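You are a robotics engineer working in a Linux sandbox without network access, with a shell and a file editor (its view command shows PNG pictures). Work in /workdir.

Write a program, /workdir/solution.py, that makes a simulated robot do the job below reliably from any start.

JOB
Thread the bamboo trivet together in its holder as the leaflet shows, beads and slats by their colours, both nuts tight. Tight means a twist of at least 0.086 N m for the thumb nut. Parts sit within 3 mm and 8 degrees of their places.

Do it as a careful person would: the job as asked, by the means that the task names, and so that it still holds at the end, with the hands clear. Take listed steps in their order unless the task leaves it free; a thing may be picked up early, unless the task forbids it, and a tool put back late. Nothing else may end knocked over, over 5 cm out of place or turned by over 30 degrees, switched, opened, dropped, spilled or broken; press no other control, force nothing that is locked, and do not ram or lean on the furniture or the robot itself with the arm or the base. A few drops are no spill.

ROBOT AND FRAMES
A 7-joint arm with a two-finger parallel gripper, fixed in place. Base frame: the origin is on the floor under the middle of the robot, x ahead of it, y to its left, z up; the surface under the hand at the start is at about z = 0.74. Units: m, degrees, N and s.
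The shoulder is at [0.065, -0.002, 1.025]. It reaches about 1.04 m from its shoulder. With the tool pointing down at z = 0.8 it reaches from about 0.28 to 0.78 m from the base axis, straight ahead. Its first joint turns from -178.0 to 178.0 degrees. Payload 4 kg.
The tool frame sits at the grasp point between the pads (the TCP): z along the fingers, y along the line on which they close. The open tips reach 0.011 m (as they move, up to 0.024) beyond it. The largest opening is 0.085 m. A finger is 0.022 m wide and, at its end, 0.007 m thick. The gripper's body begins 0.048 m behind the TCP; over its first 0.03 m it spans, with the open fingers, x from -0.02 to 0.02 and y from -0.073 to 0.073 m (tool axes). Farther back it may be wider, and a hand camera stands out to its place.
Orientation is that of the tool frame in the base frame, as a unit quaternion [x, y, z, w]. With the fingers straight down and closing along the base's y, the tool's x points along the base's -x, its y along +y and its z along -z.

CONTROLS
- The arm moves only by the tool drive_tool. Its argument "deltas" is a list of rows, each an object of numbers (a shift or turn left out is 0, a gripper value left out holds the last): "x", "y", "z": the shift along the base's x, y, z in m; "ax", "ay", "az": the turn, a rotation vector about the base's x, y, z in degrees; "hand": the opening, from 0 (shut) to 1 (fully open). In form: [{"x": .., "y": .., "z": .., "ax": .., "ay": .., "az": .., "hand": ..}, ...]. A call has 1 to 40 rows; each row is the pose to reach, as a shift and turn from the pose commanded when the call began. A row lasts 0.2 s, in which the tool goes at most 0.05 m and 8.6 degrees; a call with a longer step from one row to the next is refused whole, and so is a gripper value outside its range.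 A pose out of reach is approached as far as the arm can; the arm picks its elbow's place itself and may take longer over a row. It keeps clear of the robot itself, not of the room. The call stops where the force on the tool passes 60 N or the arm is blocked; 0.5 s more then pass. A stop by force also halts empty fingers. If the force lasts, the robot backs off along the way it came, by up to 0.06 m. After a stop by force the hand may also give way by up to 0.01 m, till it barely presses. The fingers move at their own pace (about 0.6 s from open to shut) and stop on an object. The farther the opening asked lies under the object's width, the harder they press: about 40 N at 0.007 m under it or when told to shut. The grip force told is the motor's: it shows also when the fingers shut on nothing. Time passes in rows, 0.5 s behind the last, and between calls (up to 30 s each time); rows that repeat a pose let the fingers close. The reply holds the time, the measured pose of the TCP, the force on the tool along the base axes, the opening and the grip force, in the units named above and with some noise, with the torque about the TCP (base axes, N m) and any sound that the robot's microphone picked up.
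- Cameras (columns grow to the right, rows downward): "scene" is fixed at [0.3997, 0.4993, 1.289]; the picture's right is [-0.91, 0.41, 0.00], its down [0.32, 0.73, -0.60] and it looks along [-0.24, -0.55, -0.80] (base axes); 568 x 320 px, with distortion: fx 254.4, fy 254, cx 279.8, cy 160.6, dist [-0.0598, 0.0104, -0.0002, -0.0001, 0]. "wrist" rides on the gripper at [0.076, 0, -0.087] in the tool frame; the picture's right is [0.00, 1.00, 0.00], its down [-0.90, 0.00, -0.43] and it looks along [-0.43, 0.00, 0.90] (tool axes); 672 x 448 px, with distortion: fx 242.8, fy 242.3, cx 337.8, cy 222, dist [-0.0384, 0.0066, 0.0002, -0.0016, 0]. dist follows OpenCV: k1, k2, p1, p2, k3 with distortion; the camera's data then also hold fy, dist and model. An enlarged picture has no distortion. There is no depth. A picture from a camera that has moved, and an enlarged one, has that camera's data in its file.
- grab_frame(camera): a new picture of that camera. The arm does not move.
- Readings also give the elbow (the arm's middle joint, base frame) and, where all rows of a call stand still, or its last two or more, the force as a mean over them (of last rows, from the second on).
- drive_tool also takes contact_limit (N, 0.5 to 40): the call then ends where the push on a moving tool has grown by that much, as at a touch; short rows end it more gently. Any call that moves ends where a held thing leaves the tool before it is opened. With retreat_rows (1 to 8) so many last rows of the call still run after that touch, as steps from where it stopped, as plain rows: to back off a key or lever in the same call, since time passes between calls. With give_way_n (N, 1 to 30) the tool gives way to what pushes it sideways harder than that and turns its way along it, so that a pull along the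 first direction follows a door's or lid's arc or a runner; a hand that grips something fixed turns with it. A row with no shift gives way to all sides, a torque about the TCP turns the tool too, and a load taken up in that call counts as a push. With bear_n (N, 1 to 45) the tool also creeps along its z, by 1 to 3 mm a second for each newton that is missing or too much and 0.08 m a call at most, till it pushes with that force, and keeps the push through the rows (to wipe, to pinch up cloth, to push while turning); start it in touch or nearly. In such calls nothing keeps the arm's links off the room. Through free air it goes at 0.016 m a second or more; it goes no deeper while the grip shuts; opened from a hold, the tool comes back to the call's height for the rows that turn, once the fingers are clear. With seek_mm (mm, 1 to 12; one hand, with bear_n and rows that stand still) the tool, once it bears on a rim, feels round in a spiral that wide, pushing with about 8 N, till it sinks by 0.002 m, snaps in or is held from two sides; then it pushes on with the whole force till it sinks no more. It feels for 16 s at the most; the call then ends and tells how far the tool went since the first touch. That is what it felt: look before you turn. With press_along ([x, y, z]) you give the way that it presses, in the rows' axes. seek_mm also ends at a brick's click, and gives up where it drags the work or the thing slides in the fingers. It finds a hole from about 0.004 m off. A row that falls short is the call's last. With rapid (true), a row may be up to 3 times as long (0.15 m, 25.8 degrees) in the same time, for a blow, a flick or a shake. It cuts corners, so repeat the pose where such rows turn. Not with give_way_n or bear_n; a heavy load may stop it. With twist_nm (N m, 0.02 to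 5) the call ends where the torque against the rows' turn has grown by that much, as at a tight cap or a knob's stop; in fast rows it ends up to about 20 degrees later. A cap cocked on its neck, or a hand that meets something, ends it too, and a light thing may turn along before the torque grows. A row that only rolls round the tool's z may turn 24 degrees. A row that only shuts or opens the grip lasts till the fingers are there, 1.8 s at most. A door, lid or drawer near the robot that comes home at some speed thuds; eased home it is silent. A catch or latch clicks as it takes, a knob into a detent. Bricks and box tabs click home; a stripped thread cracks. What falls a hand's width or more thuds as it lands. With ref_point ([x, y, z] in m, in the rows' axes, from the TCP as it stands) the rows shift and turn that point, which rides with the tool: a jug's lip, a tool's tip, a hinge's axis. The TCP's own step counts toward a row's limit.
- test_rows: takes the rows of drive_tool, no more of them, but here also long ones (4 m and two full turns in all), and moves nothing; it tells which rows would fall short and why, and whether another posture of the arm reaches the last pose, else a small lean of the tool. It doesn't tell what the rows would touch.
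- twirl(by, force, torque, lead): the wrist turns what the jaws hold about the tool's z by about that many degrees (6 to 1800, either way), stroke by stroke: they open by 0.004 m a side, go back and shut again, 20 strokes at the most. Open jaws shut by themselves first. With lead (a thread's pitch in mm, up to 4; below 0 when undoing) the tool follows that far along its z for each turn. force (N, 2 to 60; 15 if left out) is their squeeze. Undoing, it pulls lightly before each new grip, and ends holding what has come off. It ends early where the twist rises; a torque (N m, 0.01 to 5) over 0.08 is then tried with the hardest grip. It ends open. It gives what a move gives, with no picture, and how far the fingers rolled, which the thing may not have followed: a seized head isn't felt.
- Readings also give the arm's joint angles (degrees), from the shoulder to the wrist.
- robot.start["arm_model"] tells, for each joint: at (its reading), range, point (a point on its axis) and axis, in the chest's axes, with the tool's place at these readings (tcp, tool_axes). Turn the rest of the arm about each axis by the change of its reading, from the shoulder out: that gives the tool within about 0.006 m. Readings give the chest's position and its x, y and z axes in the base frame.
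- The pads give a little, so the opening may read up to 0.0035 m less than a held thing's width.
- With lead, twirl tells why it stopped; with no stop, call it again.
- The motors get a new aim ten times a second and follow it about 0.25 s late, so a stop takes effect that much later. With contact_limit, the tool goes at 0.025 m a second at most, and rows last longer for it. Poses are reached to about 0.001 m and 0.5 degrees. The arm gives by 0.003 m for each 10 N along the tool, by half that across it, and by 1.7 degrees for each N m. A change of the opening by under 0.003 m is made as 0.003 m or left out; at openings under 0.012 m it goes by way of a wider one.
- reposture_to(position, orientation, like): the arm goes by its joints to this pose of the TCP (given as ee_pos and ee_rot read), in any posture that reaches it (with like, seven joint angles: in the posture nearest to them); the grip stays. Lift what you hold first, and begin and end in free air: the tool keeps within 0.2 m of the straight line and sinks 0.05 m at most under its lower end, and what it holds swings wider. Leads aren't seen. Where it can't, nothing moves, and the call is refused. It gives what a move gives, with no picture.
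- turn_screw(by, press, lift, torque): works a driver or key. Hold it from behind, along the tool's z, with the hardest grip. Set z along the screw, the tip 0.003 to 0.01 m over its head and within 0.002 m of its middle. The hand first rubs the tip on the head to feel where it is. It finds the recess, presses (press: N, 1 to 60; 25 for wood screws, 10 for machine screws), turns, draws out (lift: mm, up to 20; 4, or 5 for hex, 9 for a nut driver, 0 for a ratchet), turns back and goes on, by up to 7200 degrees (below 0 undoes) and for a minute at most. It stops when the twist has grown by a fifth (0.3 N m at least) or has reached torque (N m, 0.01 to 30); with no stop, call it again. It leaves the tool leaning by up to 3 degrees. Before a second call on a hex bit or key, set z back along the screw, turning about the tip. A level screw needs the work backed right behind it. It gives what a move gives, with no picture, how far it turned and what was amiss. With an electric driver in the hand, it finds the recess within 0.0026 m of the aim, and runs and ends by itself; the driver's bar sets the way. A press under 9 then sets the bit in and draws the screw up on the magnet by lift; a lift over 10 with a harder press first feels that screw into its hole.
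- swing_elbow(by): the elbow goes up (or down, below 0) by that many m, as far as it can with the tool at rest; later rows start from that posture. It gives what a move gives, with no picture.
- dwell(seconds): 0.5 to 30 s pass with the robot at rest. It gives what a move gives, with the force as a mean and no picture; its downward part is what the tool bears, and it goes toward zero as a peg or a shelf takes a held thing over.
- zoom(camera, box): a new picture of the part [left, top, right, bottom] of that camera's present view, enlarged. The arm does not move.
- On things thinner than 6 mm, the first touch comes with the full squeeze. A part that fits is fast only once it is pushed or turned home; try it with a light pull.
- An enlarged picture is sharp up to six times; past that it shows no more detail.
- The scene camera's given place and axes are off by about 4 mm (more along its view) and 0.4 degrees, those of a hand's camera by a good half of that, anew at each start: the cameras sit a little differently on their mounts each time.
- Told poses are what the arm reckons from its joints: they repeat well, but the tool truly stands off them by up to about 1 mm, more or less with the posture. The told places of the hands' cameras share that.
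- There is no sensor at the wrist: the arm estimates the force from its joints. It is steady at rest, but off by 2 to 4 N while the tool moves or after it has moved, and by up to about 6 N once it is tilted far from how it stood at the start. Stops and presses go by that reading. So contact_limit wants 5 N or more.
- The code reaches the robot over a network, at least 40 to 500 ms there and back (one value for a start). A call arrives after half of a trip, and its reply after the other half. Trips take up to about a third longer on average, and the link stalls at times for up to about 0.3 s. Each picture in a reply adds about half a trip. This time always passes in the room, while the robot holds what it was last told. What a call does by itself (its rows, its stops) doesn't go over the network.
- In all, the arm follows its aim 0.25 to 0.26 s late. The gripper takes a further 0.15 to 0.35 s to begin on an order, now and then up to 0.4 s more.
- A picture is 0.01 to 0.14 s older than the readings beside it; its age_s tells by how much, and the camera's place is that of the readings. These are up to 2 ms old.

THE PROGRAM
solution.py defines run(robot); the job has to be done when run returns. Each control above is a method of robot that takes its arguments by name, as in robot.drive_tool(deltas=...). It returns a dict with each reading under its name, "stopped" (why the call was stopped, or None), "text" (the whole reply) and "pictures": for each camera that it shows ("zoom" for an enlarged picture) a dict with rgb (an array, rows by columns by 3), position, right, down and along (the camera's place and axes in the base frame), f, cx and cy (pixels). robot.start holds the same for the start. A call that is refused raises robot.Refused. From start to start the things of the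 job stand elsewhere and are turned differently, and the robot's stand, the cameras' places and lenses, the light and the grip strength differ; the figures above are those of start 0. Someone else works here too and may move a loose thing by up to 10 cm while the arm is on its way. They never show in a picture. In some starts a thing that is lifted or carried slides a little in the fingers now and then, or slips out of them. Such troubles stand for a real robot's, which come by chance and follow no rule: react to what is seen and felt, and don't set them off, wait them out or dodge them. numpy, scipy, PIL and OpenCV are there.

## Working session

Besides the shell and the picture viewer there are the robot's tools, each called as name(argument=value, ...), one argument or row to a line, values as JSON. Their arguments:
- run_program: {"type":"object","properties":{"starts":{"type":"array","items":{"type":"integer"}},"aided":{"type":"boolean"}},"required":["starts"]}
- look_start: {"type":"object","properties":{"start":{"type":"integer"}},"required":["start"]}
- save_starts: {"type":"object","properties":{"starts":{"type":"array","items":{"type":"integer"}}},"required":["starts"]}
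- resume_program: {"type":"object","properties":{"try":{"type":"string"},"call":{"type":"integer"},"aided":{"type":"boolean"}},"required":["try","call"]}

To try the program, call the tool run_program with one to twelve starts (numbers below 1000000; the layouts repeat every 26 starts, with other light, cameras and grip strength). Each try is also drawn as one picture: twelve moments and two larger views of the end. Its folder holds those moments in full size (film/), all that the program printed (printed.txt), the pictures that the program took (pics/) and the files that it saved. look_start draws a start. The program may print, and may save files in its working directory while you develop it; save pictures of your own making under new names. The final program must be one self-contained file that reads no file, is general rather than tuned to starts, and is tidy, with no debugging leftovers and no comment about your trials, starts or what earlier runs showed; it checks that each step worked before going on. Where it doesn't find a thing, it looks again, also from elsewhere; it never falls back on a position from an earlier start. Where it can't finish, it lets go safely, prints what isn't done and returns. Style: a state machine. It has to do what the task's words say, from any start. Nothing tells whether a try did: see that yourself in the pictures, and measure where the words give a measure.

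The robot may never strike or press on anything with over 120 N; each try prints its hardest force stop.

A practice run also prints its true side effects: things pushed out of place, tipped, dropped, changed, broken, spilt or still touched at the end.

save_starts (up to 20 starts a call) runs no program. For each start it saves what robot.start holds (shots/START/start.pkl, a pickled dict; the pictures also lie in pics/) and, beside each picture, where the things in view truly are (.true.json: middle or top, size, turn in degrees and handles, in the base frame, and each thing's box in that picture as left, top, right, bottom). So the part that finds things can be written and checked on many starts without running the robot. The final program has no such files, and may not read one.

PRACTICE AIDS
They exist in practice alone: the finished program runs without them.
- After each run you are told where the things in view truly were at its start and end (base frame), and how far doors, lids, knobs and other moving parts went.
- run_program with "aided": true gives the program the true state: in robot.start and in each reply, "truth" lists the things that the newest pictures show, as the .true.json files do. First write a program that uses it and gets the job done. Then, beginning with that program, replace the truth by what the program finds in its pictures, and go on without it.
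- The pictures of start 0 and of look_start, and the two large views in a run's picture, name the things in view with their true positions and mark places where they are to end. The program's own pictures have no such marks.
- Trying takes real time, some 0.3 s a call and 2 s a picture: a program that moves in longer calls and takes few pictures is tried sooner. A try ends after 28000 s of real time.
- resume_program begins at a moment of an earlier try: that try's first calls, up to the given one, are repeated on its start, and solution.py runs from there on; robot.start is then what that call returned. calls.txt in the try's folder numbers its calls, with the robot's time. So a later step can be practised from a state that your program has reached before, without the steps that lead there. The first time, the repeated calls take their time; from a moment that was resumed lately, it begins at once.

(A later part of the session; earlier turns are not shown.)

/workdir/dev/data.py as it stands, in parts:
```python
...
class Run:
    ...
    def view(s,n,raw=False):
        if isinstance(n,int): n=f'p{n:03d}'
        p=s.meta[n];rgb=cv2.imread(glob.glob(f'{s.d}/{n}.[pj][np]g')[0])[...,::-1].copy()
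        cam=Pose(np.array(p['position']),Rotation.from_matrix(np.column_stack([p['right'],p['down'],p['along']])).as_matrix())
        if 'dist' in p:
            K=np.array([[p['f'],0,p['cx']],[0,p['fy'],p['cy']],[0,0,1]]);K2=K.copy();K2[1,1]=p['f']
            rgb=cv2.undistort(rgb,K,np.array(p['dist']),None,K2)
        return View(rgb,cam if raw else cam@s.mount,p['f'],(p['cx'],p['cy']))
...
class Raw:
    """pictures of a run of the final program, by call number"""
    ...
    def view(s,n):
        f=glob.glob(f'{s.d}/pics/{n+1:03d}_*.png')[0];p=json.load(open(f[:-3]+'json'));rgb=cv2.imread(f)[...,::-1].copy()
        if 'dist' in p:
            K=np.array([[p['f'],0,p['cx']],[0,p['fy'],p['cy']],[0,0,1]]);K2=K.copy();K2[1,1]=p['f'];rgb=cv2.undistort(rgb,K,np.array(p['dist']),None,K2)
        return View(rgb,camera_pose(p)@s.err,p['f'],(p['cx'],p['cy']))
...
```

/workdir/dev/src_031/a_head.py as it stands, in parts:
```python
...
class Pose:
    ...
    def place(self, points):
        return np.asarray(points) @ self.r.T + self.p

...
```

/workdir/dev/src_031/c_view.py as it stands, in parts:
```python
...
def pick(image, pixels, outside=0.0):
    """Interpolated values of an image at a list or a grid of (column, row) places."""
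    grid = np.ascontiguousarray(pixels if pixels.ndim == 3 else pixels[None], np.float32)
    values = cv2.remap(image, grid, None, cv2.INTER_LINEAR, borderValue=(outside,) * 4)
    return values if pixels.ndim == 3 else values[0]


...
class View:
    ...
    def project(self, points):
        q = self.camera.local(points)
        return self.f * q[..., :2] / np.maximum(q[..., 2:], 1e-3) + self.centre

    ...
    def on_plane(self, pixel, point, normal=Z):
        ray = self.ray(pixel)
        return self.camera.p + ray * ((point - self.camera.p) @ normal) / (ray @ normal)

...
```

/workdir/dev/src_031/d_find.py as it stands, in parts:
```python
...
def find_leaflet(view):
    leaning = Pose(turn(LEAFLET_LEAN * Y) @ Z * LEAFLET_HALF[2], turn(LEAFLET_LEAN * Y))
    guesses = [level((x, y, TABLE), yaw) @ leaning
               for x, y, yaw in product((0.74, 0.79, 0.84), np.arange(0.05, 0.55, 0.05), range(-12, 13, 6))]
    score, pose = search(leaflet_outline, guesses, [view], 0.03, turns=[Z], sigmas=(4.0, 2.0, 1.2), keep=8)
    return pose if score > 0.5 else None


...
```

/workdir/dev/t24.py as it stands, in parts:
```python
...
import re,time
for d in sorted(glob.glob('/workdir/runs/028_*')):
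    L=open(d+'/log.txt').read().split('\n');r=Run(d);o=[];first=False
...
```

run_program(
  starts=[2087,2099,2101,2102,2103,2104,2105,2080,2081,2082,2083,2084],
  aided=false,
)

```text
start 2087: the program ran to its end; ended at 1077 s after 413 calls; force stops 0; side effects: none; picture: runs/032_start2087/film.png
truly, at the start (base frame, m): cream bead middle [0.752, 0.256, 0.747], turned 174.0 degrees; cream bead middle [0.737, -0.013, 0.747], turned -89.0 degrees; dark slat middle [0.566, -0.33, 0.75], turned 97.0 degrees; black bead middle [0.649, 0.247, 0.747], turned 51.0 degrees; black bead middle [0.69, 0.13, 0.755], turned 0.0 degrees; pale slat middle [0.491, -0.35, 0.75], turned 111.0 degrees; cream bead middle [0.732, 0.205, 0.755], turned -9.0 degrees; cream bead middle [0.622, 0.052, 0.747], turned 129.0 degrees; dark slat middle [0.658, -0.402, 0.75], turned 59.0 degrees; black bead middle [0.645, 0.18, 0.755], turned 0.0 degrees; black bead middle [0.661, 0.115, 0.755], turned 56.0 degrees; pale slat middle [0.851, -0.214, 0.75], turned -126.0 degrees; thumb nut middle [0.497, 0.19, 0.746], turned 165.0 degrees; thumb nut middle [0.51, 0.095, 0.746], turned 25.0 degrees; bead board middle [0.69, 0.155, 0.747], turned -90.0 degrees
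truly, at the end (base frame, m): cream bead middle [0.64, -0.28, 0.773], turned 158.0 degrees; cream bead middle [0.64, -0.17, 0.841], turned -91.0 degrees; dark slat middle [0.64, -0.225, 0.79], turned 90.0 degrees; black bead middle [0.64, -0.17, 0.875], turned 26.0 degrees; black bead middle [0.64, -0.28, 0.875], turned -19.0 degrees; pale slat middle [0.64, -0.225, 0.824], turned 90.0 degrees; cream bead middle [0.641, -0.28, 0.841], turned -34.0 degrees; cream bead middle [0.64, -0.171, 0.773], turned 118.0 degrees; dark slat middle [0.641, -0.226, 0.858], turned 90.0 degrees; black bead middle [0.64, -0.17, 0.807], turned -22.0 degrees; black bead middle [0.64, -0.28, 0.807], turned 45.0 degrees; pale slat middle [0.64, -0.226, 0.892], turned 90.0 degrees; thumb nut middle [0.64, -0.28, 0.908], turned 124.0 degrees; thumb nut middle [0.64, -0.17, 0.908], turned -2.0 degrees; trivet frame middle [0.64, -0.225, 0.827], turned -90.0 degrees
The trivet is threaded and both nuts are tight.

start 2099: the program ran to its end; ended at 1182 s after 467 calls; force stops 0; side effects: none; picture: runs/032_start2099/film.png
truly, at the start (base frame, m): cream bead middle [0.647, 0.21, 0.747], turned -23.0 degrees; dark slat middle [0.604, -0.502, 0.75], turned 64.0 degrees; black bead middle [0.71, 0.188, 0.747], turned 13.0 degrees; black bead middle [0.686, -0.051, 0.747], turned -49.0 degrees; pale slat middle [0.311, -0.356, 0.75], turned -135.0 degrees; cream bead middle [0.576, -0.037, 0.747], turned -17.0 degrees; dark slat middle [0.667, -0.265, 0.75], turned 32.0 degrees; black bead middle [0.44, 0.205, 0.747], turned -138.0 degrees; black bead middle [0.617, -0.059, 0.747], turned -27.0 degrees; pale slat middle [0.786, -0.416, 0.75], turned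 -61.0 degrees; thumb nut middle [0.434, 0.07, 0.746], turned 162.0 degrees; thumb nut middle [0.48, 0.059, 0.754], turned -10.0 degrees; short divider middle [0.509, 0.565, 0.764], turned -90.0 degrees; short divider middle [0.545, 0.565, 0.764], turned -90.0 degrees; slotted block middle [0.545, 0.565, 0.748], turned -90.0 degrees; long divider middle [0.581, 0.565, 0.764], turned -90.0 degrees
truly, at the end (base frame, m): cream bead middle [0.541, -0.329, 0.841], turned -43.0 degrees; dark slat middle [0.541, -0.275, 0.858], turned 90.0 degrees; black bead middle [0.541, -0.329, 0.875], turned -5.0 degrees; black bead middle [0.54, -0.22, 0.807], turned -43.0 degrees; pale slat middle [0.54, -0.274, 0.824], turned -90.0 degrees; cream bead middle [0.54, -0.329, 0.773], turned 92.0 degrees; cream bead middle [0.541, -0.22, 0.841], turned -15.0 degrees; dark slat middle [0.54, -0.274, 0.79], turned -90.0 degrees; black bead middle [0.541, -0.22, 0.875], turned -123.0 degrees; black bead middle [0.54, -0.329, 0.807], turned -22.0 degrees; pale slat middle [0.541, -0.275, 0.892], turned -90.0 degrees; thumb nut middle [0.54, -0.33, 0.908], turned 114.0 degrees; thumb nut middle [0.54, -0.22, 0.908], turned -58.0 degrees; trivet frame middle [0.54, -0.275, 0.827], turned -90.0 degrees
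thread: the dark slat met the rod's tip
The trivet is threaded and both nuts are tight.

start 2101: the program ran to its end; ended at 1515 s after 679 calls; force stops 0; side effects: none; picture: runs/032_start2101/film.png
truly, at the start (base frame, m): cream bead middle [0.7, 0.167, 0.747], turned 40.0 degrees; dark slat middle [0.575, -0.482, 0.75], turned -89.0 degrees; black bead middle [0.553, 0.117, 0.755], turned -72.0 degrees; black bead middle [0.578, 0.062, 0.755], turned -139.0 degrees; pale slat middle [0.464, -0.353, 0.75], turned 82.0 degrees; cream bead middle [0.595, 0.166, 0.747], turned -70.0 degrees; cream bead middle [0.624, 0.072, 0.755], turned -97.0 degrees; dark slat middle [0.702, -0.328, 0.75], turned -104.0 degrees; black bead middle [0.411, 0.187, 0.747], turned -56.0 degrees; black bead middle [0.443, -0.045, 0.747], turned 165.0 degrees; pale slat middle [0.772, -0.408, 0.75], turned -75.0 degrees; thumb nut middle [0.591, 0.207, 0.746], turned 76.0 degrees; thumb nut middle [0.333, 0.056, 0.746], turned 133.0 degrees; trivet frame middle [0.54, -0.275, 0.827], turned -90.0 degrees; bead board middle [0.572, 0.075, 0.747], turned -94.0 degrees
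truly, at the end (base frame, m): cream bead middle [0.54, -0.22, 0.841], turned 130.0 degrees; cream bead middle [0.54, -0.329, 0.773], turned 113.0 degrees; dark slat middle [0.54, -0.274, 0.79], turned -90.0 degrees; black bead middle [0.54, -0.33, 0.875], turned -83.0 degrees; black bead middle [0.54, -0.22, 0.875], turned -150.0 degrees; pale slat middle [0.54, -0.275, 0.824], turned 90.0 degrees; cream bead middle [0.54, -0.329, 0.841], turned -71.0 degrees; cream bead middle [0.54, -0.22, 0.773], turned -118.0 degrees; dark slat middle [0.54, -0.275, 0.858], turned -90.0 degrees; black bead middle [0.54, -0.22, 0.807], turned -31.0 degrees; black bead middle [0.54, -0.329, 0.807], turned -113.0 degrees; pale slat middle [0.54, -0.275, 0.892], turned 90.0 degrees; thumb nut middle [0.54, -0.22, 0.908], turned 21.0 degrees; thumb nut middle [0.54, -0.33, 0.908], turned 111.0 degrees; trivet frame middle [0.54, -0.275, 0.827], turned -90.0 degrees
align: stopped in row 9: the held thing left the tool; the commanded pose is now the measured one
check: the cream bead is not on the rods
align: stopped in row 6: the held thing left the tool; the commanded pose is now the measured one
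check: the cream bead is not on the rods
approach: the arm fell short of its goal
park: stopped in row 6: the held thing left the tool; the commanded pose is now the measured one
The trivet is threaded and both nuts are tight.

start 2102: the program ran to its end; ended at 1446 s after 646 calls; force stops 0; side effects: none; picture: runs/032_start2102/film.png
truly, at the start (base frame, m): cream bead middle [0.609, 0.271, 0.747], turned -150.0 degrees; dark slat middle [0.569, -0.458, 0.75], turned -81.0 degrees; black bead middle [0.496, 0.279, 0.747], turned 129.0 degrees; pale slat middle [0.341, -0.352, 0.75], turned 107.0 degrees; cream bead middle [0.594, 0.194, 0.755], turned 147.0 degrees; cream bead middle [0.512, -0.069, 0.747], turned 103.0 degrees; dark slat middle [0.611, -0.243, 0.75], turned -64.0 degrees; pale slat middle [0.741, -0.346, 0.75], turned 119.0 degrees; thumb nut middle [0.376, 0.152, 0.746], turned 126.0 degrees; thumb nut middle [0.381, 0.09, 0.746], turned 80.0 degrees; short divider middle [0.509, 0.615, 0.764], turned -90.0 degrees
truly, at the end (base frame, m): cream bead middle [0.539, -0.169, 0.773], turned -159.0 degrees; cream bead middle [0.54, -0.279, 0.841], turned -164.0 degrees; dark slat middle [0.539, -0.224, 0.79], turned -90.0 degrees; black bead middle [0.54, -0.279, 0.807], turned 113.0 degrees; black bead middle [0.54, -0.17, 0.875], turned 114.0 degrees; pale slat middle [0.54, -0.224, 0.824], turned 90.0 degrees; cream bead middle [0.54, -0.17, 0.841], turned 144.0 degrees; dark slat middle [0.54, -0.225, 0.858], turned -90.0 degrees; black bead middle [0.54, -0.169, 0.807], turned -159.0 degrees; black bead middle [0.54, -0.28, 0.875], turned -20.0 degrees; pale slat middle [0.54, -0.225, 0.892],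 turned 90.0 degrees; thumb nut middle [0.54, -0.17, 0.908], turned 84.0 degrees; thumb nut middle [0.54, -0.28, 0.908], turned 44.0 degrees; trivet frame middle [0.54, -0.225, 0.827], turned -90.0 degrees
align: stopped in row 5: the held thing left the tool; the commanded pose is now the measured one
check: the cream bead is not on the rods
align: stopped in row 4: the held thing left the tool; the commanded pose is now the measured one
check: the black bead is not on the rods
align: stopped in row 5: the held thing left the tool; the commanded pose is now the measured one
check: the pale slat is not on the rods
The trivet is threaded and both nuts are tight.

start 2103: the program ran to its end; ended at 1038 s after 405 calls; force stops 0; side effects: none; picture: runs/032_start2103/film.png
truly, at the start (base frame, m): cream bead middle [0.759, 0.301, 0.747], turned 76.0 degrees; dark slat middle [0.598, -0.384, 0.75], turned -90.0 degrees; black bead middle [0.612, 0.309, 0.747], turned -2.0 degrees; black bead middle [0.645, 0.212, 0.755], turned -59.0 degrees; pale slat middle [0.384, -0.339, 0.75], turned -51.0 degrees; cream bead middle [0.719, 0.302, 0.747], turned 17.0 degrees; cream bead middle [0.723, 0.169, 0.755], turned -82.0 degrees; dark slat middle [0.678, -0.369, 0.75], turned -126.0 degrees; black bead middle [0.525, 0.292, 0.747], turned -149.0 degrees; pale slat middle [0.805, -0.137, 0.75], turned 174.0 degrees; thumb nut middle [0.526, 0.254, 0.754], turned 166.0 degrees; thumb nut middle [0.537, 0.217, 0.754], turned -95.0 degrees
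truly, at the end (base frame, m): cream bead middle [0.589, -0.23, 0.841], turned 44.0 degrees; cream bead middle [0.59, -0.12, 0.841], turned -161.0 degrees; dark slat middle [0.589, -0.175, 0.79], turned -90.0 degrees; black bead middle [0.59, -0.12, 0.807], turned -24.0 degrees; black bead middle [0.59, -0.23, 0.875], turned -102.0 degrees; pale slat middle [0.589, -0.175, 0.824], turned -90.0 degrees; cream bead middle [0.589, -0.23, 0.773], turned -99.0 degrees; dark slat middle [0.589, -0.175, 0.858], turned 90.0 degrees; black bead middle [0.59, -0.121, 0.875], turned 156.0 degrees; black bead middle [0.589, -0.23, 0.807], turned -133.0 degrees; pale slat middle [0.59, -0.176, 0.892], turned 90.0 degrees; thumb nut middle [0.59, -0.12, 0.908], turned 115.0 degrees; thumb nut middle [0.59, -0.23, 0.908], turned -125.0 degrees; trivet frame middle [0.59, -0.175, 0.827], turned -90.0 degrees
The trivet is threaded and both nuts are tight.

start 2104: the program ran to its end; ended at 1269 s after 460 calls; force stops 0; side effects: none; picture: runs/032_start2104/film.png
truly, at the start (base frame, m): cream bead middle [0.644, 0.295, 0.747], turned 8.0 degrees; cream bead middle [0.738, -0.003, 0.747], turned 173.0 degrees; dark slat middle [0.508, -0.363, 0.75], turned -92.0 degrees; black bead middle [0.732, 0.205, 0.747], turned -35.0 degrees; black bead middle [0.583, 0.063, 0.755], turned 27.0 degrees; pale slat middle [0.513, -0.54, 0.75], turned 110.0 degrees; cream bead middle [0.704, 0.264, 0.747], turned 124.0 degrees; cream bead middle [0.606, 0.082, 0.755], turned 142.0 degrees; dark slat middle [0.638, -0.424, 0.75], turned -95.0 degrees; black bead middle [0.52, 0.087, 0.755], turned 27.0 degrees; black bead middle [0.523, 0.051, 0.755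], turned 25.0 degrees; pale slat middle [0.731, -0.441, 0.75], turned 95.0 degrees; thumb nut middle [0.467, 0.049, 0.754], turned 84.0 degrees; thumb nut middle [0.499, -0.005, 0.754], turned 16.0 degrees; trivet frame middle [0.59, -0.225, 0.827], turned -90.0 degrees
truly, at the end (base frame, m): cream bead middle [0.59, -0.279, 0.841], turned -22.0 degrees; dark slat middle [0.589, -0.225, 0.79], turned -90.0 degrees; black bead middle [0.59, -0.28, 0.875], turned -56.0 degrees; black bead middle [0.59, -0.17, 0.807], turned 23.0 degrees; pale slat middle [0.59, -0.225, 0.824], turned 90.0 degrees; cream bead middle [0.59, -0.17, 0.841], turned 109.0 degrees; dark slat middle [0.59, -0.225, 0.858], turned -90.0 degrees; black bead middle [0.59, -0.17, 0.875], turned 33.0 degrees; black bead middle [0.59, -0.28, 0.807], turned 40.0 degrees; pale slat middle [0.59, -0.225, 0.892], turned 90.0 degrees; thumb nut middle [0.59, -0.17, 0.908], turned 49.0 degrees; thumb nut middle [0.59, -0.28, 0.908], turned -40.0 degrees; trivet frame middle [0.59, -0.225, 0.827], turned -90.0 degrees; bead board middle [0.571, 0.085, 0.747], turned -63.0 degrees
approach: no dark slat shows where one was seen
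The trivet is threaded and both nuts are tight.

start 2105: the program ran to its end; ended at 1159 s after 390 calls; force stops 0; side effects: none; picture: runs/032_start2105/film.png
truly, at the start (base frame, m): cream bead middle [0.797, 0.264, 0.747], turned 28.0 degrees; cream bead middle [0.857, 0.038, 0.747], turned 60.0 degrees; dark slat middle [0.596, -0.379, 0.75], turned 102.0 degrees; black bead middle [0.64, 0.28, 0.755], turned 0.0 degrees; black bead middle [0.654, 0.138, 0.747], turned -42.0 degrees; pale slat middle [0.457, -0.354, 0.75], turned -82.0 degrees; cream bead middle [0.606, 0.324, 0.747], turned -121.0 degrees; cream bead middle [0.644, 0.07, 0.747], turned -53.0 degrees; dark slat middle [0.733, -0.202, 0.75], turned 124.0 degrees; black bead middle [0.586, 0.261, 0.755], turned -177.0 degrees; black bead middle [0.518, 0.009, 0.747], turned 35.0 degrees; pale slat middle [0.753, -0.401, 0.75], turned -75.0 degrees; thumb nut middle [0.55, 0.28, 0.754], turned 0.0 degrees; thumb nut middle [0.531, 0.214, 0.754], turned -1.0 degrees
truly, at the end (base frame, m): cream bead middle [0.59, -0.07, 0.841], turned 61.0 degrees; dark slat middle [0.59, -0.124, 0.79], turned 90.0 degrees; black bead middle [0.59, -0.07, 0.875], turned -23.0 degrees; black bead middle [0.59, -0.07, 0.807], turned -59.0 degrees; pale slat middle [0.59, -0.124, 0.824], turned -90.0 degrees; cream bead middle [0.59, -0.179, 0.841], turned -65.0 degrees; dark slat middle [0.59, -0.124, 0.858], turned 90.0 degrees; black bead middle [0.59, -0.179, 0.875], turned 158.0 degrees; black bead middle [0.59, -0.179, 0.807], turned 67.0 degrees; pale slat middle [0.59, -0.125, 0.892], turned -90.0 degrees; thumb nut middle [0.59, -0.18, 0.908], turned -44.0 degrees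; thumb nut middle [0.59, -0.07, 0.908], turned -42.0 degrees; trivet frame middle [0.59, -0.125, 0.827], turned -90.0 degrees
The trivet is threaded and both nuts are tight.

start 2080: the program ran to its end; ended at 1310 s after 507 calls; force stops 0; side effects: none; picture: runs/032_start2080/film.png
truly, at the start (base frame, m): cream bead middle [0.741, 0.215, 0.747], turned 143.0 degrees; dark slat middle [0.541, -0.372, 0.75], turned -104.0 degrees; black bead middle [0.571, 0.273, 0.746], turned -6.0 degrees; black bead middle [0.586, 0.046, 0.747], turned -147.0 degrees; pale slat middle [0.45, -0.285, 0.75], turned -109.0 degrees; cream bead middle [0.51, 0.326, 0.747], turned 146.0 degrees; cream bead middle [0.631, 0.134, 0.746], turned 3.0 degrees; dark slat middle [0.68, -0.484, 0.75], turned -101.0 degrees; black bead middle [0.545, 0.23, 0.755], turned 0.0 degrees; black bead middle [0.653, -0.013, 0.747], turned 75.0 degrees; pale slat middle [0.761, -0.357, 0.75], turned 165.0 degrees; thumb nut middle [0.503, 0.215, 0.754], turned -119.0 degrees; thumb nut middle [0.473, 0.141, 0.748], turned 162.0 degrees; bead board middle [0.59, 0.205, 0.747], turned -90.0 degrees; leaflet middle [0.874, 0.355, 0.873], turned -90.0 degrees
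truly, at the end (base frame, m): cream bead middle [0.541, -0.229, 0.841], turned 124.0 degrees; cream bead middle [0.54, -0.23, 0.773], turned -34.0 degrees; dark slat middle [0.54, -0.175, 0.79], turned -89.0 degrees; black bead middle [0.54, -0.12, 0.875], turned -70.0 degrees; black bead middle [0.54, -0.12, 0.807], turned -154.0 degrees; pale slat middle [0.54, -0.175, 0.824], turned -90.0 degrees; cream bead middle [0.54, -0.12, 0.773], turned 112.0 degrees; cream bead middle [0.539, -0.119, 0.841], turned -103.0 degrees; dark slat middle [0.54, -0.175, 0.858], turned -89.0 degrees; black bead middle [0.54, -0.23, 0.875], turned -25.0 degrees; black bead middle [0.54, -0.229, 0.807], turned 75.0 degrees; pale slat middle [0.54, -0.175, 0.892], turned 90.0 degrees; thumb nut middle [0.54, -0.23, 0.908], turned 143.0 degrees; thumb nut middle [0.54, -0.12, 0.908], turned -67.0 degrees; trivet frame middle [0.54, -0.175, 0.827], turned -90.0 degrees
approach: the arm fell short of its goal
The trivet is threaded and both nuts are tight.

start 2081: the program ran to its end; ended at 1181 s after 422 calls; force stops 0; side effects: none; picture: runs/032_start2081/film.png
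truly, at the start (base frame, m): cream bead middle [0.68, 0.305, 0.747], turned -29.0 degrees; cream bead middle [0.813, 0.036, 0.747], turned -71.0 degrees; dark slat middle [0.586, -0.464, 0.75], turned -80.0 degrees; black bead middle [0.71, 0.26, 0.747], turned 62.0 degrees; black bead middle [0.64, 0.13, 0.755], turned 0.0 degrees; pale slat middle [0.418, -0.453, 0.75], turned 151.0 degrees; cream bead middle [0.712, 0.167, 0.755], turned 64.0 degrees; cream bead middle [0.672, 0.108, 0.755], turned 104.0 degrees; dark slat middle [0.647, -0.389, 0.75], turned -98.0 degrees; black bead middle [0.66, 0.234, 0.747], turned -78.0 degrees; black bead middle [0.595, 0.13, 0.755], turned 0.0 degrees; pale slat middle [0.697, -0.568, 0.75], turned -107.0 degrees; thumb nut middle [0.405, 0.095, 0.746], turned -123.0 degrees; thumb nut middle [0.598, 0.041, 0.746], turned 137.0 degrees; bead board middle [0.64, 0.155, 0.747], turned -90.0 degrees
truly, at the end (base frame, m): cream bead middle [0.591, -0.279, 0.841], turned -60.0 degrees; cream bead middle [0.59, -0.17, 0.841], turned -69.0 degrees; dark slat middle [0.59, -0.225, 0.858], turned -90.0 degrees; black bead middle [0.59, -0.279, 0.807], turned 36.0 degrees; black bead middle [0.59, -0.28, 0.875], turned -20.0 degrees; pale slat middle [0.59, -0.224, 0.824], turned 90.0 degrees; cream bead middle [0.59, -0.169, 0.773], turned 51.0 degrees; cream bead middle [0.59, -0.279, 0.773], turned 92.0 degrees; dark slat middle [0.591, -0.224, 0.79], turned -90.0 degrees; black bead middle [0.59, -0.17, 0.875], turned -106.0 degrees; black bead middle [0.59, -0.169, 0.807], turned -19.0 degrees; pale slat middle [0.59, -0.225, 0.892], turned -90.0 degrees; thumb nut middle [0.59, -0.17, 0.908], turned 178.0 degrees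; thumb nut middle [0.59, -0.28, 0.908], turned 95.0 degrees; trivet frame middle [0.59, -0.225, 0.827], turned -90.0 degrees
The trivet is threaded and both nuts are tight.

start 2082: the program ran to its end; ended at 1265 s after 430 calls; force stops 0; side effects: none; picture: runs/032_start2082/film.png
truly, at the start (base frame, m): cream bead middle [0.684, 0.051, 0.755], turned 118.0 degrees; cream bead middle [0.679, -0.184, 0.747], turned -22.0 degrees; dark slat middle [0.521, -0.504, 0.75], turned 104.0 degrees; black bead middle [0.628, 0.147, 0.747], turned -93.0 degrees; black bead middle [0.586, 0.017, 0.755], turned 16.0 degrees; pale slat middle [0.434, -0.487, 0.75], turned -97.0 degrees; cream bead middle [0.635, 0.08, 0.755], turned 0.0 degrees; cream bead middle [0.756, -0.104, 0.747], turned -32.0 degrees; dark slat middle [0.618, -0.574, 0.75], turned -88.0 degrees; black bead middle [0.523, 0.09, 0.755], turned 33.0 degrees; black bead middle [0.542, 0.006, 0.755], turned 54.0 degrees; pale slat middle [0.745, -0.39, 0.75], turned 97.0 degrees; thumb nut middle [0.385, -0.004, 0.746], turned 41.0 degrees; thumb nut middle [0.56, -0.094, 0.746], turned -98.0 degrees; bead board middle [0.59, 0.055, 0.747], turned -90.0 degrees
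truly, at the end (base frame, m): cream bead middle [0.54, -0.379, 0.773], turned 94.0 degrees; cream bead middle [0.54, -0.379, 0.841], turned -6.0 degrees; dark slat middle [0.54, -0.324, 0.79], turned 90.0 degrees; black bead middle [0.54, -0.379, 0.807], turned -110.0 degrees; black bead middle [0.54, -0.27, 0.875], turned 21.0 degrees; pale slat middle [0.54, -0.324, 0.824], turned -90.0 degrees; cream bead middle [0.54, -0.27, 0.841], turned -23.0 degrees; dark slat middle [0.54, -0.325, 0.858], turned -90.0 degrees; black bead middle [0.54, -0.27, 0.807], turned 20.0 degrees; black bead middle [0.54, -0.38, 0.875], turned 43.0 degrees; pale slat middle [0.54, -0.325, 0.892], turned 90.0 degrees; thumb nut middle [0.54, -0.38, 0.908], turned 25.0 degrees; thumb nut middle [0.54, -0.27, 0.908], turned -103.0 degrees; trivet frame middle [0.54, -0.325, 0.827], turned -90.0 degrees
The trivet is threaded and both nuts are tight.

start 2083: the program ran to its end; ended at 1411 s after 529 calls; force stops 0; side effects: none; picture: runs/032_start2083/film.png
truly, at the start (base frame, m): cream bead middle [0.72, 0.035, 0.746], turned 83.0 degrees; dark slat middle [0.597, -0.53, 0.75], turned -126.0 degrees; black bead middle [0.696, 0.116, 0.747], turned -21.0 degrees; black bead middle [0.577, -0.035, 0.755], turned 173.0 degrees; pale slat middle [0.379, -0.438, 0.75], turned 143.0 degrees; cream bead middle [0.641, 0.187, 0.747], turned 139.0 degrees; cream bead middle [0.641, 0.024, 0.755], turned -65.0 degrees; dark slat middle [0.643, -0.297, 0.75], turned 78.0 degrees; black bead middle [0.574, 0.105, 0.747], turned -143.0 degrees; black bead middle [0.547, -0.037, 0.755], turned -179.0 degrees; pale slat middle [0.752, -0.431, 0.75], turned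 -104.0 degrees; thumb nut middle [0.357, 0.056, 0.746], turned 45.0 degrees; thumb nut middle [0.341, -0.027, 0.746], turned 154.0 degrees; bead board middle [0.593, 0.004, 0.747], turned -86.0 degrees
truly, at the end (base frame, m): cream bead middle [0.541, -0.221, 0.841], turned -135.0 degrees; cream bead middle [0.54, -0.33, 0.773], turned -68.0 degrees; dark slat middle [0.541, -0.276, 0.858], turned -90.0 degrees; black bead middle [0.541, -0.22, 0.807], turned -26.0 degrees; black bead middle [0.54, -0.33, 0.807], turned -173.0 degrees; pale slat middle [0.54, -0.275, 0.824], turned -90.0 degrees; cream bead middle [0.54, -0.33, 0.841], turned 112.0 degrees; cream bead middle [0.54, -0.221, 0.773], turned -34.0 degrees; dark slat middle [0.54, -0.276, 0.79], turned 90.0 degrees; black bead middle [0.541, -0.221, 0.875], turned -157.0 degrees; black bead middle [0.54, -0.33, 0.875], turned 158.0 degrees; pale slat middle [0.541, -0.276, 0.892], turned 90.0 degrees; thumb nut middle [0.54, -0.22, 0.908], turned 6.0 degrees; thumb nut middle [0.54, -0.33, 0.908], turned 123.0 degrees; trivet frame middle [0.54, -0.275, 0.827], turned -90.0 degrees
take: the fingers did not close on the black bead alone
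take: stopped in row 4: the held thing left the tool; the commanded pose is now the measured one
The trivet is threaded and both nuts are tight.

start 2084: the program ran to its end; ended at 1084 s after 403 calls; force stops 0; side effects: none; picture: runs/032_start2084/film.png
truly, at the start (base frame, m): cream bead middle [0.68, 0.18, 0.755], turned 0.0 degrees; dark slat middle [0.567, -0.461, 0.75], turned -103.0 degrees; black bead middle [0.59, 0.18, 0.755], turned 0.0 degrees; black bead middle [0.443, -0.008, 0.747], turned 84.0 degrees; pale slat middle [0.372, -0.325, 0.75], turned -84.0 degrees; cream bead middle [0.635, 0.18, 0.755], turned 0.0 degrees; cream bead middle [0.507, -0.068, 0.747], turned 18.0 degrees; dark slat middle [0.635, -0.387, 0.75], turned -77.0 degrees; black bead middle [0.545, 0.18, 0.755], turned 0.0 degrees; black bead middle [0.545, 0.13, 0.755], turned 0.0 degrees; pale slat middle [0.776, -0.432, 0.75], turned -2.0 degrees; thumb nut middle [0.581, 0.243, 0.746], turned 148.0 degrees; thumb nut middle [0.421, 0.134, 0.746], turned 172.0 degrees; trivet frame middle [0.54, -0.225, 0.827], turned -90.0 degrees
truly, at the end (base frame, m): cream bead middle [0.541, -0.17, 0.841], turned 22.0 degrees; dark slat middle [0.54, -0.225, 0.79], turned -90.0 degrees; black bead middle [0.541, -0.17, 0.875], turned -23.0 degrees; black bead middle [0.539, -0.28, 0.807], turned 135.0 degrees; pale slat middle [0.54, -0.225, 0.824], turned -90.0 degrees; cream bead middle [0.54, -0.28, 0.773], turned -24.0 degrees; cream bead middle [0.54, -0.28, 0.841], turned 60.0 degrees; dark slat middle [0.54, -0.225, 0.858], turned -90.0 degrees; black bead middle [0.539, -0.28, 0.875], turned -23.0 degrees; black bead middle [0.54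, -0.17, 0.807], turned -23.0 degrees; pale slat middle [0.54, -0.225, 0.892], turned -91.0 degrees; thumb nut middle [0.54, -0.17, 0.908], turned 108.0 degrees; thumb nut middle [0.54, -0.28, 0.908], turned 137.0 degrees; trivet frame middle [0.54, -0.225, 0.827], turned -90.0 degrees
The trivet is threaded and both nuts are tight.
```

```bash
cd /workdir; ls runs/032_start2104 runs/032_start2104/film; for d in runs/032_start*; do echo $d; grep -i twirl $d/calls.txt | cut -c1-220; done | head -120
```

```text
runs/032_start2104:
calls.txt
film
film.png
pics
printed.txt
solution.py

runs/032_start2104/film:
00_0s.png
01_51s.png
02_89s.png
03_134s.png
04_191s.png
05_277s.png
06_351s.png
07_488s.png
08_670s.png
09_827s.png
10_1024s.png
11_1269s.png
runs/032_start2080
435 894.9 s twirl
437 966.8 s twirl
439 993.3 s twirl
441 1005.9 s twirl
495 1185.0 s twirl
497 1257.2 s twirl
499 1284.0 s twirl
501 1296.7 s twirl
runs/032_start2081
376 807.8 s twirl
378 879.8 s twirl
380 908.1 s twirl
382 921.1 s twirl
407 1043.2 s twirl
409 1115.5 s twirl
411 1143.0 s twirl
413 1155.8 s twirl
runs/032_start2082
385 894.0 s twirl
387 966.1 s twirl
389 993.2 s twirl
391 1006.6 s twirl
418 1123.9 s twirl
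420 1195.9 s twirl
422 1236.1 s twirl
424 1249.3 s twirl
runs/032_start2083
488 1047.2 s twirl
490 1119.4 s twirl
492 1147.8 s twirl
494 1160.6 s twirl
518 1281.5 s twirl
520 1353.6 s twirl
522 1381.8 s twirl
524 1395.1 s twirl
runs/032_start2084
361 729.3 s twirl
363 802.0 s twirl
365 829.0 s twirl
367 841.5 s twirl
391 959.3 s twirl
393 1030.7 s twirl
395 1057.5 s twirl
397 1070.1 s twirl
runs/032_start2087
371 724.3 s twirl
373 795.9 s twirl
375 823.1 s twirl
377 835.7 s twirl
402 951.5 s twirl
404 1023.0 s twirl
406 1050.0 s twirl
408 1062.5 s twirl
runs/032_start2099
424 821.6 s twirl
426 893.8 s twirl
428 923.6 s twirl
430 945.3 s twirl
455 1056.7 s twirl
457 1128.2 s twirl
459 1155.0 s twirl
461 1167.6 s twirl
runs/032_start2101
633 1160.0 s twirl
635 1231.5 s twirl
637 1258.9 s twirl
639 1271.3 s twirl
665 1391.1 s twirl
667 1462.9 s twirl
669 1489.2 s twirl
671 1501.6 s twirl
runs/032_start2102
603 1095.4 s twirl
605 1166.7 s twirl
607 1194.7 s twirl
609 1207.4 s twirl
633 1322.0 s twirl
635 1393.9 s twirl
637 1420.2 s twirl
639 1432.6 s twirl
runs/032_start2103
362 682.3 s twirl
364 753.6 s twirl
366 781.1 s twirl
368 793.5 s twirl
394 913.4 s twirl
396 985.8 s twirl
398 1012.2 s twirl
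400 1024.7 s twirl
runs/032_start2104
413 899.8 s twirl
415 971.8 s twirl
417 999.7 s twirl
419 1012.6 s twirl
444 1134.1 s twirl
446 1205.9 s twirl
448 1233.3 s twirl
450 1246.2 s twirl
runs/032_start2105
348 795.5 s twirl
350 867.3 s twirl
352 895.6 s twirl
354 908.8 s twirl
379 1031.3 s twirl
381 1103.2 s twirl
383 1130.6 s twirl
385 1143.5 s twirl
```

View /workdir/runs/032_start2104/film.png

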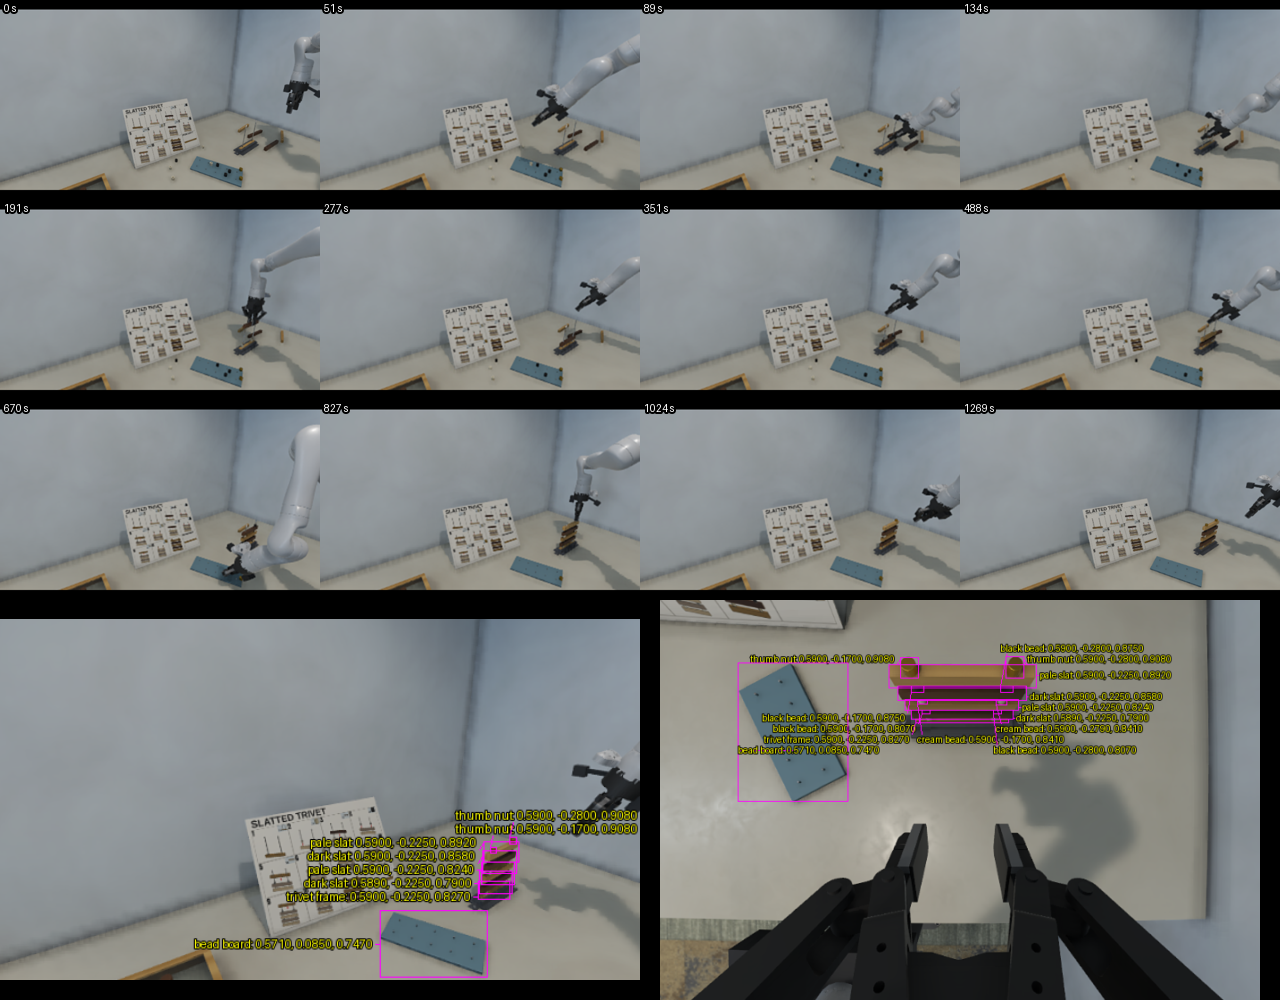

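```bash
cd /workdir; ls runs/032_start2104/pics | tail -5; python3 - <<'EOF'
import glob,json,numpy as np,cv2
F={2087:(.64,-.225),2099:(.54,-.275),2101:(.54,-.275),2102:(.54,-.225),2103:(.59,-.175),2104:(.59,-.225),2105:(.59,-.125),2080:(.54,-.175),2081:(.59,-.225),2082:(.54,-.325),2083:(.54,-.275),2084:(.54,-.225)}
tiles=[]
for s,(x,y) in F.items():
    best=None
    for f in sorted(glob.glob(f'runs/032_start{s}/pics/*zoom*.json')):
        j=json.load(open(f))
        if 'position' not in j: continue
        p=np.array(j['position']);R=np.column_stack([j['right'],j['down'],j['along']])
        d=p-(x,y,.79)
        if abs(np.hypot(*d[:2])-.16)<.008 and min(abs(d[2]-u) for u in (.2,.26,.32))<.005:
            best=f;break
    im=cv2.imread(best.replace('.json','.png'));im=cv2.resize(im,(448,299));cv2.putText(im,str(s),(5,22),0,.7,(0,0,255),2);tiles.append(im)
cv2.imwrite('dev/sheet032.png',np.vstack([np.hstack(tiles[i:i+3]) for i in range(0,12,3)]))
EOF
```

```text
489_zoom.png
491_zoom.json
491_zoom.png
510_zoom.json
510_zoom.png
```

View /workdir/dev/sheet032.png

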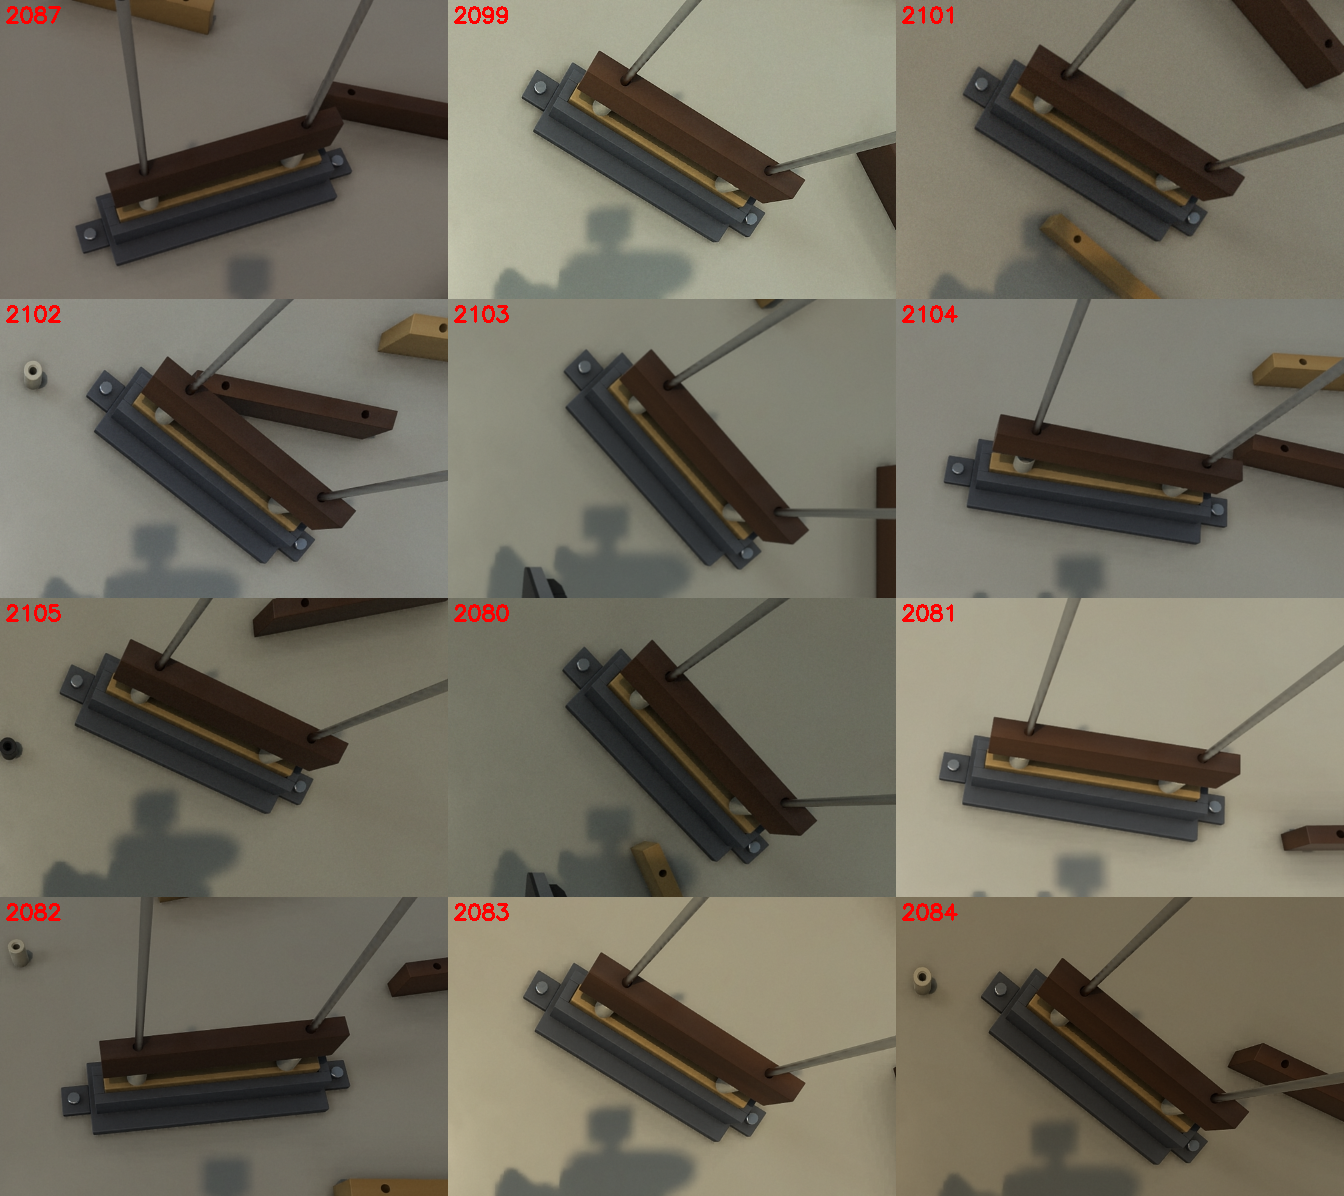

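```bash
cd /workdir/dev; sed -n '/class Raw/,$p' data.py; ls ../runs/032_start2104/pics | grep -v zoom | head; ls ../runs | grep -E "^0(28|26)" | tr '\n' ' '; ls ../runs/028_start31/pics | grep -v zoom | head -4; cat ../runs/032_start2104/pics/$(ls ../runs/032_start2104/pics | grep wrist.json | tail -1)
```

```text
class Raw:
    """pictures of a run of the final program, by call number"""
    def __init__(s,d):
        s.d=d if d.startswith('/') else glob.glob(f'/workdir/runs/{d}')[0];s.n=int(s.d.split('start')[-1])
        s.zooms=sorted(int(os.path.basename(f)[:-9])-1 for f in glob.glob(s.d+'/pics/*_zoom.png'))
        s.wides=sorted(int(os.path.basename(f)[:-10])-1 for f in glob.glob(s.d+'/pics/*_wrist.png'))[1:]
        s.err=level((0,0,0));f=f'/workdir/shots/{s.n}/start.pkl'
        if os.path.exists(f):
            s.arm=Arm(types.SimpleNamespace(start=pickle.load(open(f,'rb'))));view=s.view(s.zooms[0]);tool=view.camera@s.arm.mount.inverse()
            sight=unit(tool.p-view.camera.p)
            s.pads,seen=search(pads_outline,[tool.shifted(d*sight) for d in np.linspace(-.012,.012,25)],[view],.009,(X,Y,Z),[sight],(2.,1.2),3,view.camera.r[:,2])
            s.err=view.camera.inverse()@tool@seen.inverse()@view.camera
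    def view(s,n):
        f=glob.glob(f'{s.d}/pics/{n+1:03d}_*.png')[0];p=json.load(open(f[:-3]+'json'));rgb=cv2.imread(f)[...,::-1].copy()
        if 'dist' in p:
            K=np.array([[p['f'],0,p['cx']],[0,p['fy'],p['cy']],[0,0,1]]);K2=K.copy();K2[1,1]=p['f'];rgb=cv2.undistort(rgb,K,np.array(p['dist']),None,K2)
        return View(rgb,camera_pose(p)@s.err,p['f'],(p['cx'],p['cy']))
    def survey(s,k=0):
        w=s.wides[k];views=[s.view(n) for n in [z for z in s.zooms if z>w][:16]]
        b=Bench();b.leaflet=find_leaflet(s.view(w))
        if k: b.frame=s.survey(0)[0].frame;b.leaflet=b.leaflet or s.survey(0)[0].leaflet
        else: b.frame=find_frame(TopView(views,b.leaflet_boxes()),views)
        return b,views
S.dbg=lambda *a:0
000_scene.json
000_scene.png
000_wrist.json
000_wrist.png
007_wrist.json
007_wrist.png
292_wrist.json
292_wrist.png
026_start13 026_start15 026_start16 026_start18 026_start19 026_start20 026_start21 026_start22 026_start23 026_start24 026_start25 026_start5 028_start15 028_start25 028_start26 028_start27 028_start28 028_start29 028_start30 028_start31 028_start32 028_start35 028_start41 028_start51 000_scene.json
000_scene.png
000_wrist.json
000_wrist.png
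{"position": [0.5517, 0.2006, 1.191], "right": [0.2572, -0.9664, -0.0003], "down": [-0.8642, -0.2299, -0.4476], "along": [0.4324, 0.1153, -0.8943], "f": 242.8, "cx": 337.8, "cy": 222.0, "fy": 242.3, "dist": [-0.0384, 0.0066, 0.0002, -0.0016, 0], "model": "radial", "age_s": 0.055}
```

```bash
cd /workdir/dev; cat > t30.py <<'EOF'
from data import *
import os
by={}
for d in sorted(glob.glob('/workdir/runs/028_*')+glob.glob('/workdir/runs/03[02]_*')):
    by[int(d.split('start')[-1])%26]=d
tiles=[]
for l in range(26):
    r=Raw(by[l]);v=r.view(r.wides[0]);p=find_leaflet(v)
    y,z=np.meshgrid(np.linspace(.21,-.21,300),np.linspace(.152,-.152,216))
    im=pick(v.rgb,v.project(p.place(np.dstack([0*y,y,z]))))
    im=np.clip(im/np.percentile(im,85,axis=(0,1))*235,0,255).astype(np.uint8)[...,::-1].copy()
    cv2.putText(im,str(l),(200,20),0,.6,(0,0,255),2);tiles.append(im)
tiles+=[0*tiles[0]]*4
cv2.imwrite('leaflets.png',np.vstack([np.hstack(tiles[i:i+6]) for i in range(0,30,6)]))
r=Raw('032_start2104');w=r.wides[1];zs=[z for z in r.zooms if z<w][-1:]+[z for z in r.zooms if z>w][16:17]
print(zs)
cv2.imwrite('a.png',np.hstack([r.view(z).rgb[...,::-1] for z in zs]))
for z in zs:
    v=r.view(z);print(v.on_plane(v.size/2,.75*Z))
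EOF
python3 t30.py
```

```text
[285, 315]
[ 0.64 -0.42  0.75]
[ 0.67 -0.33  0.75]
```

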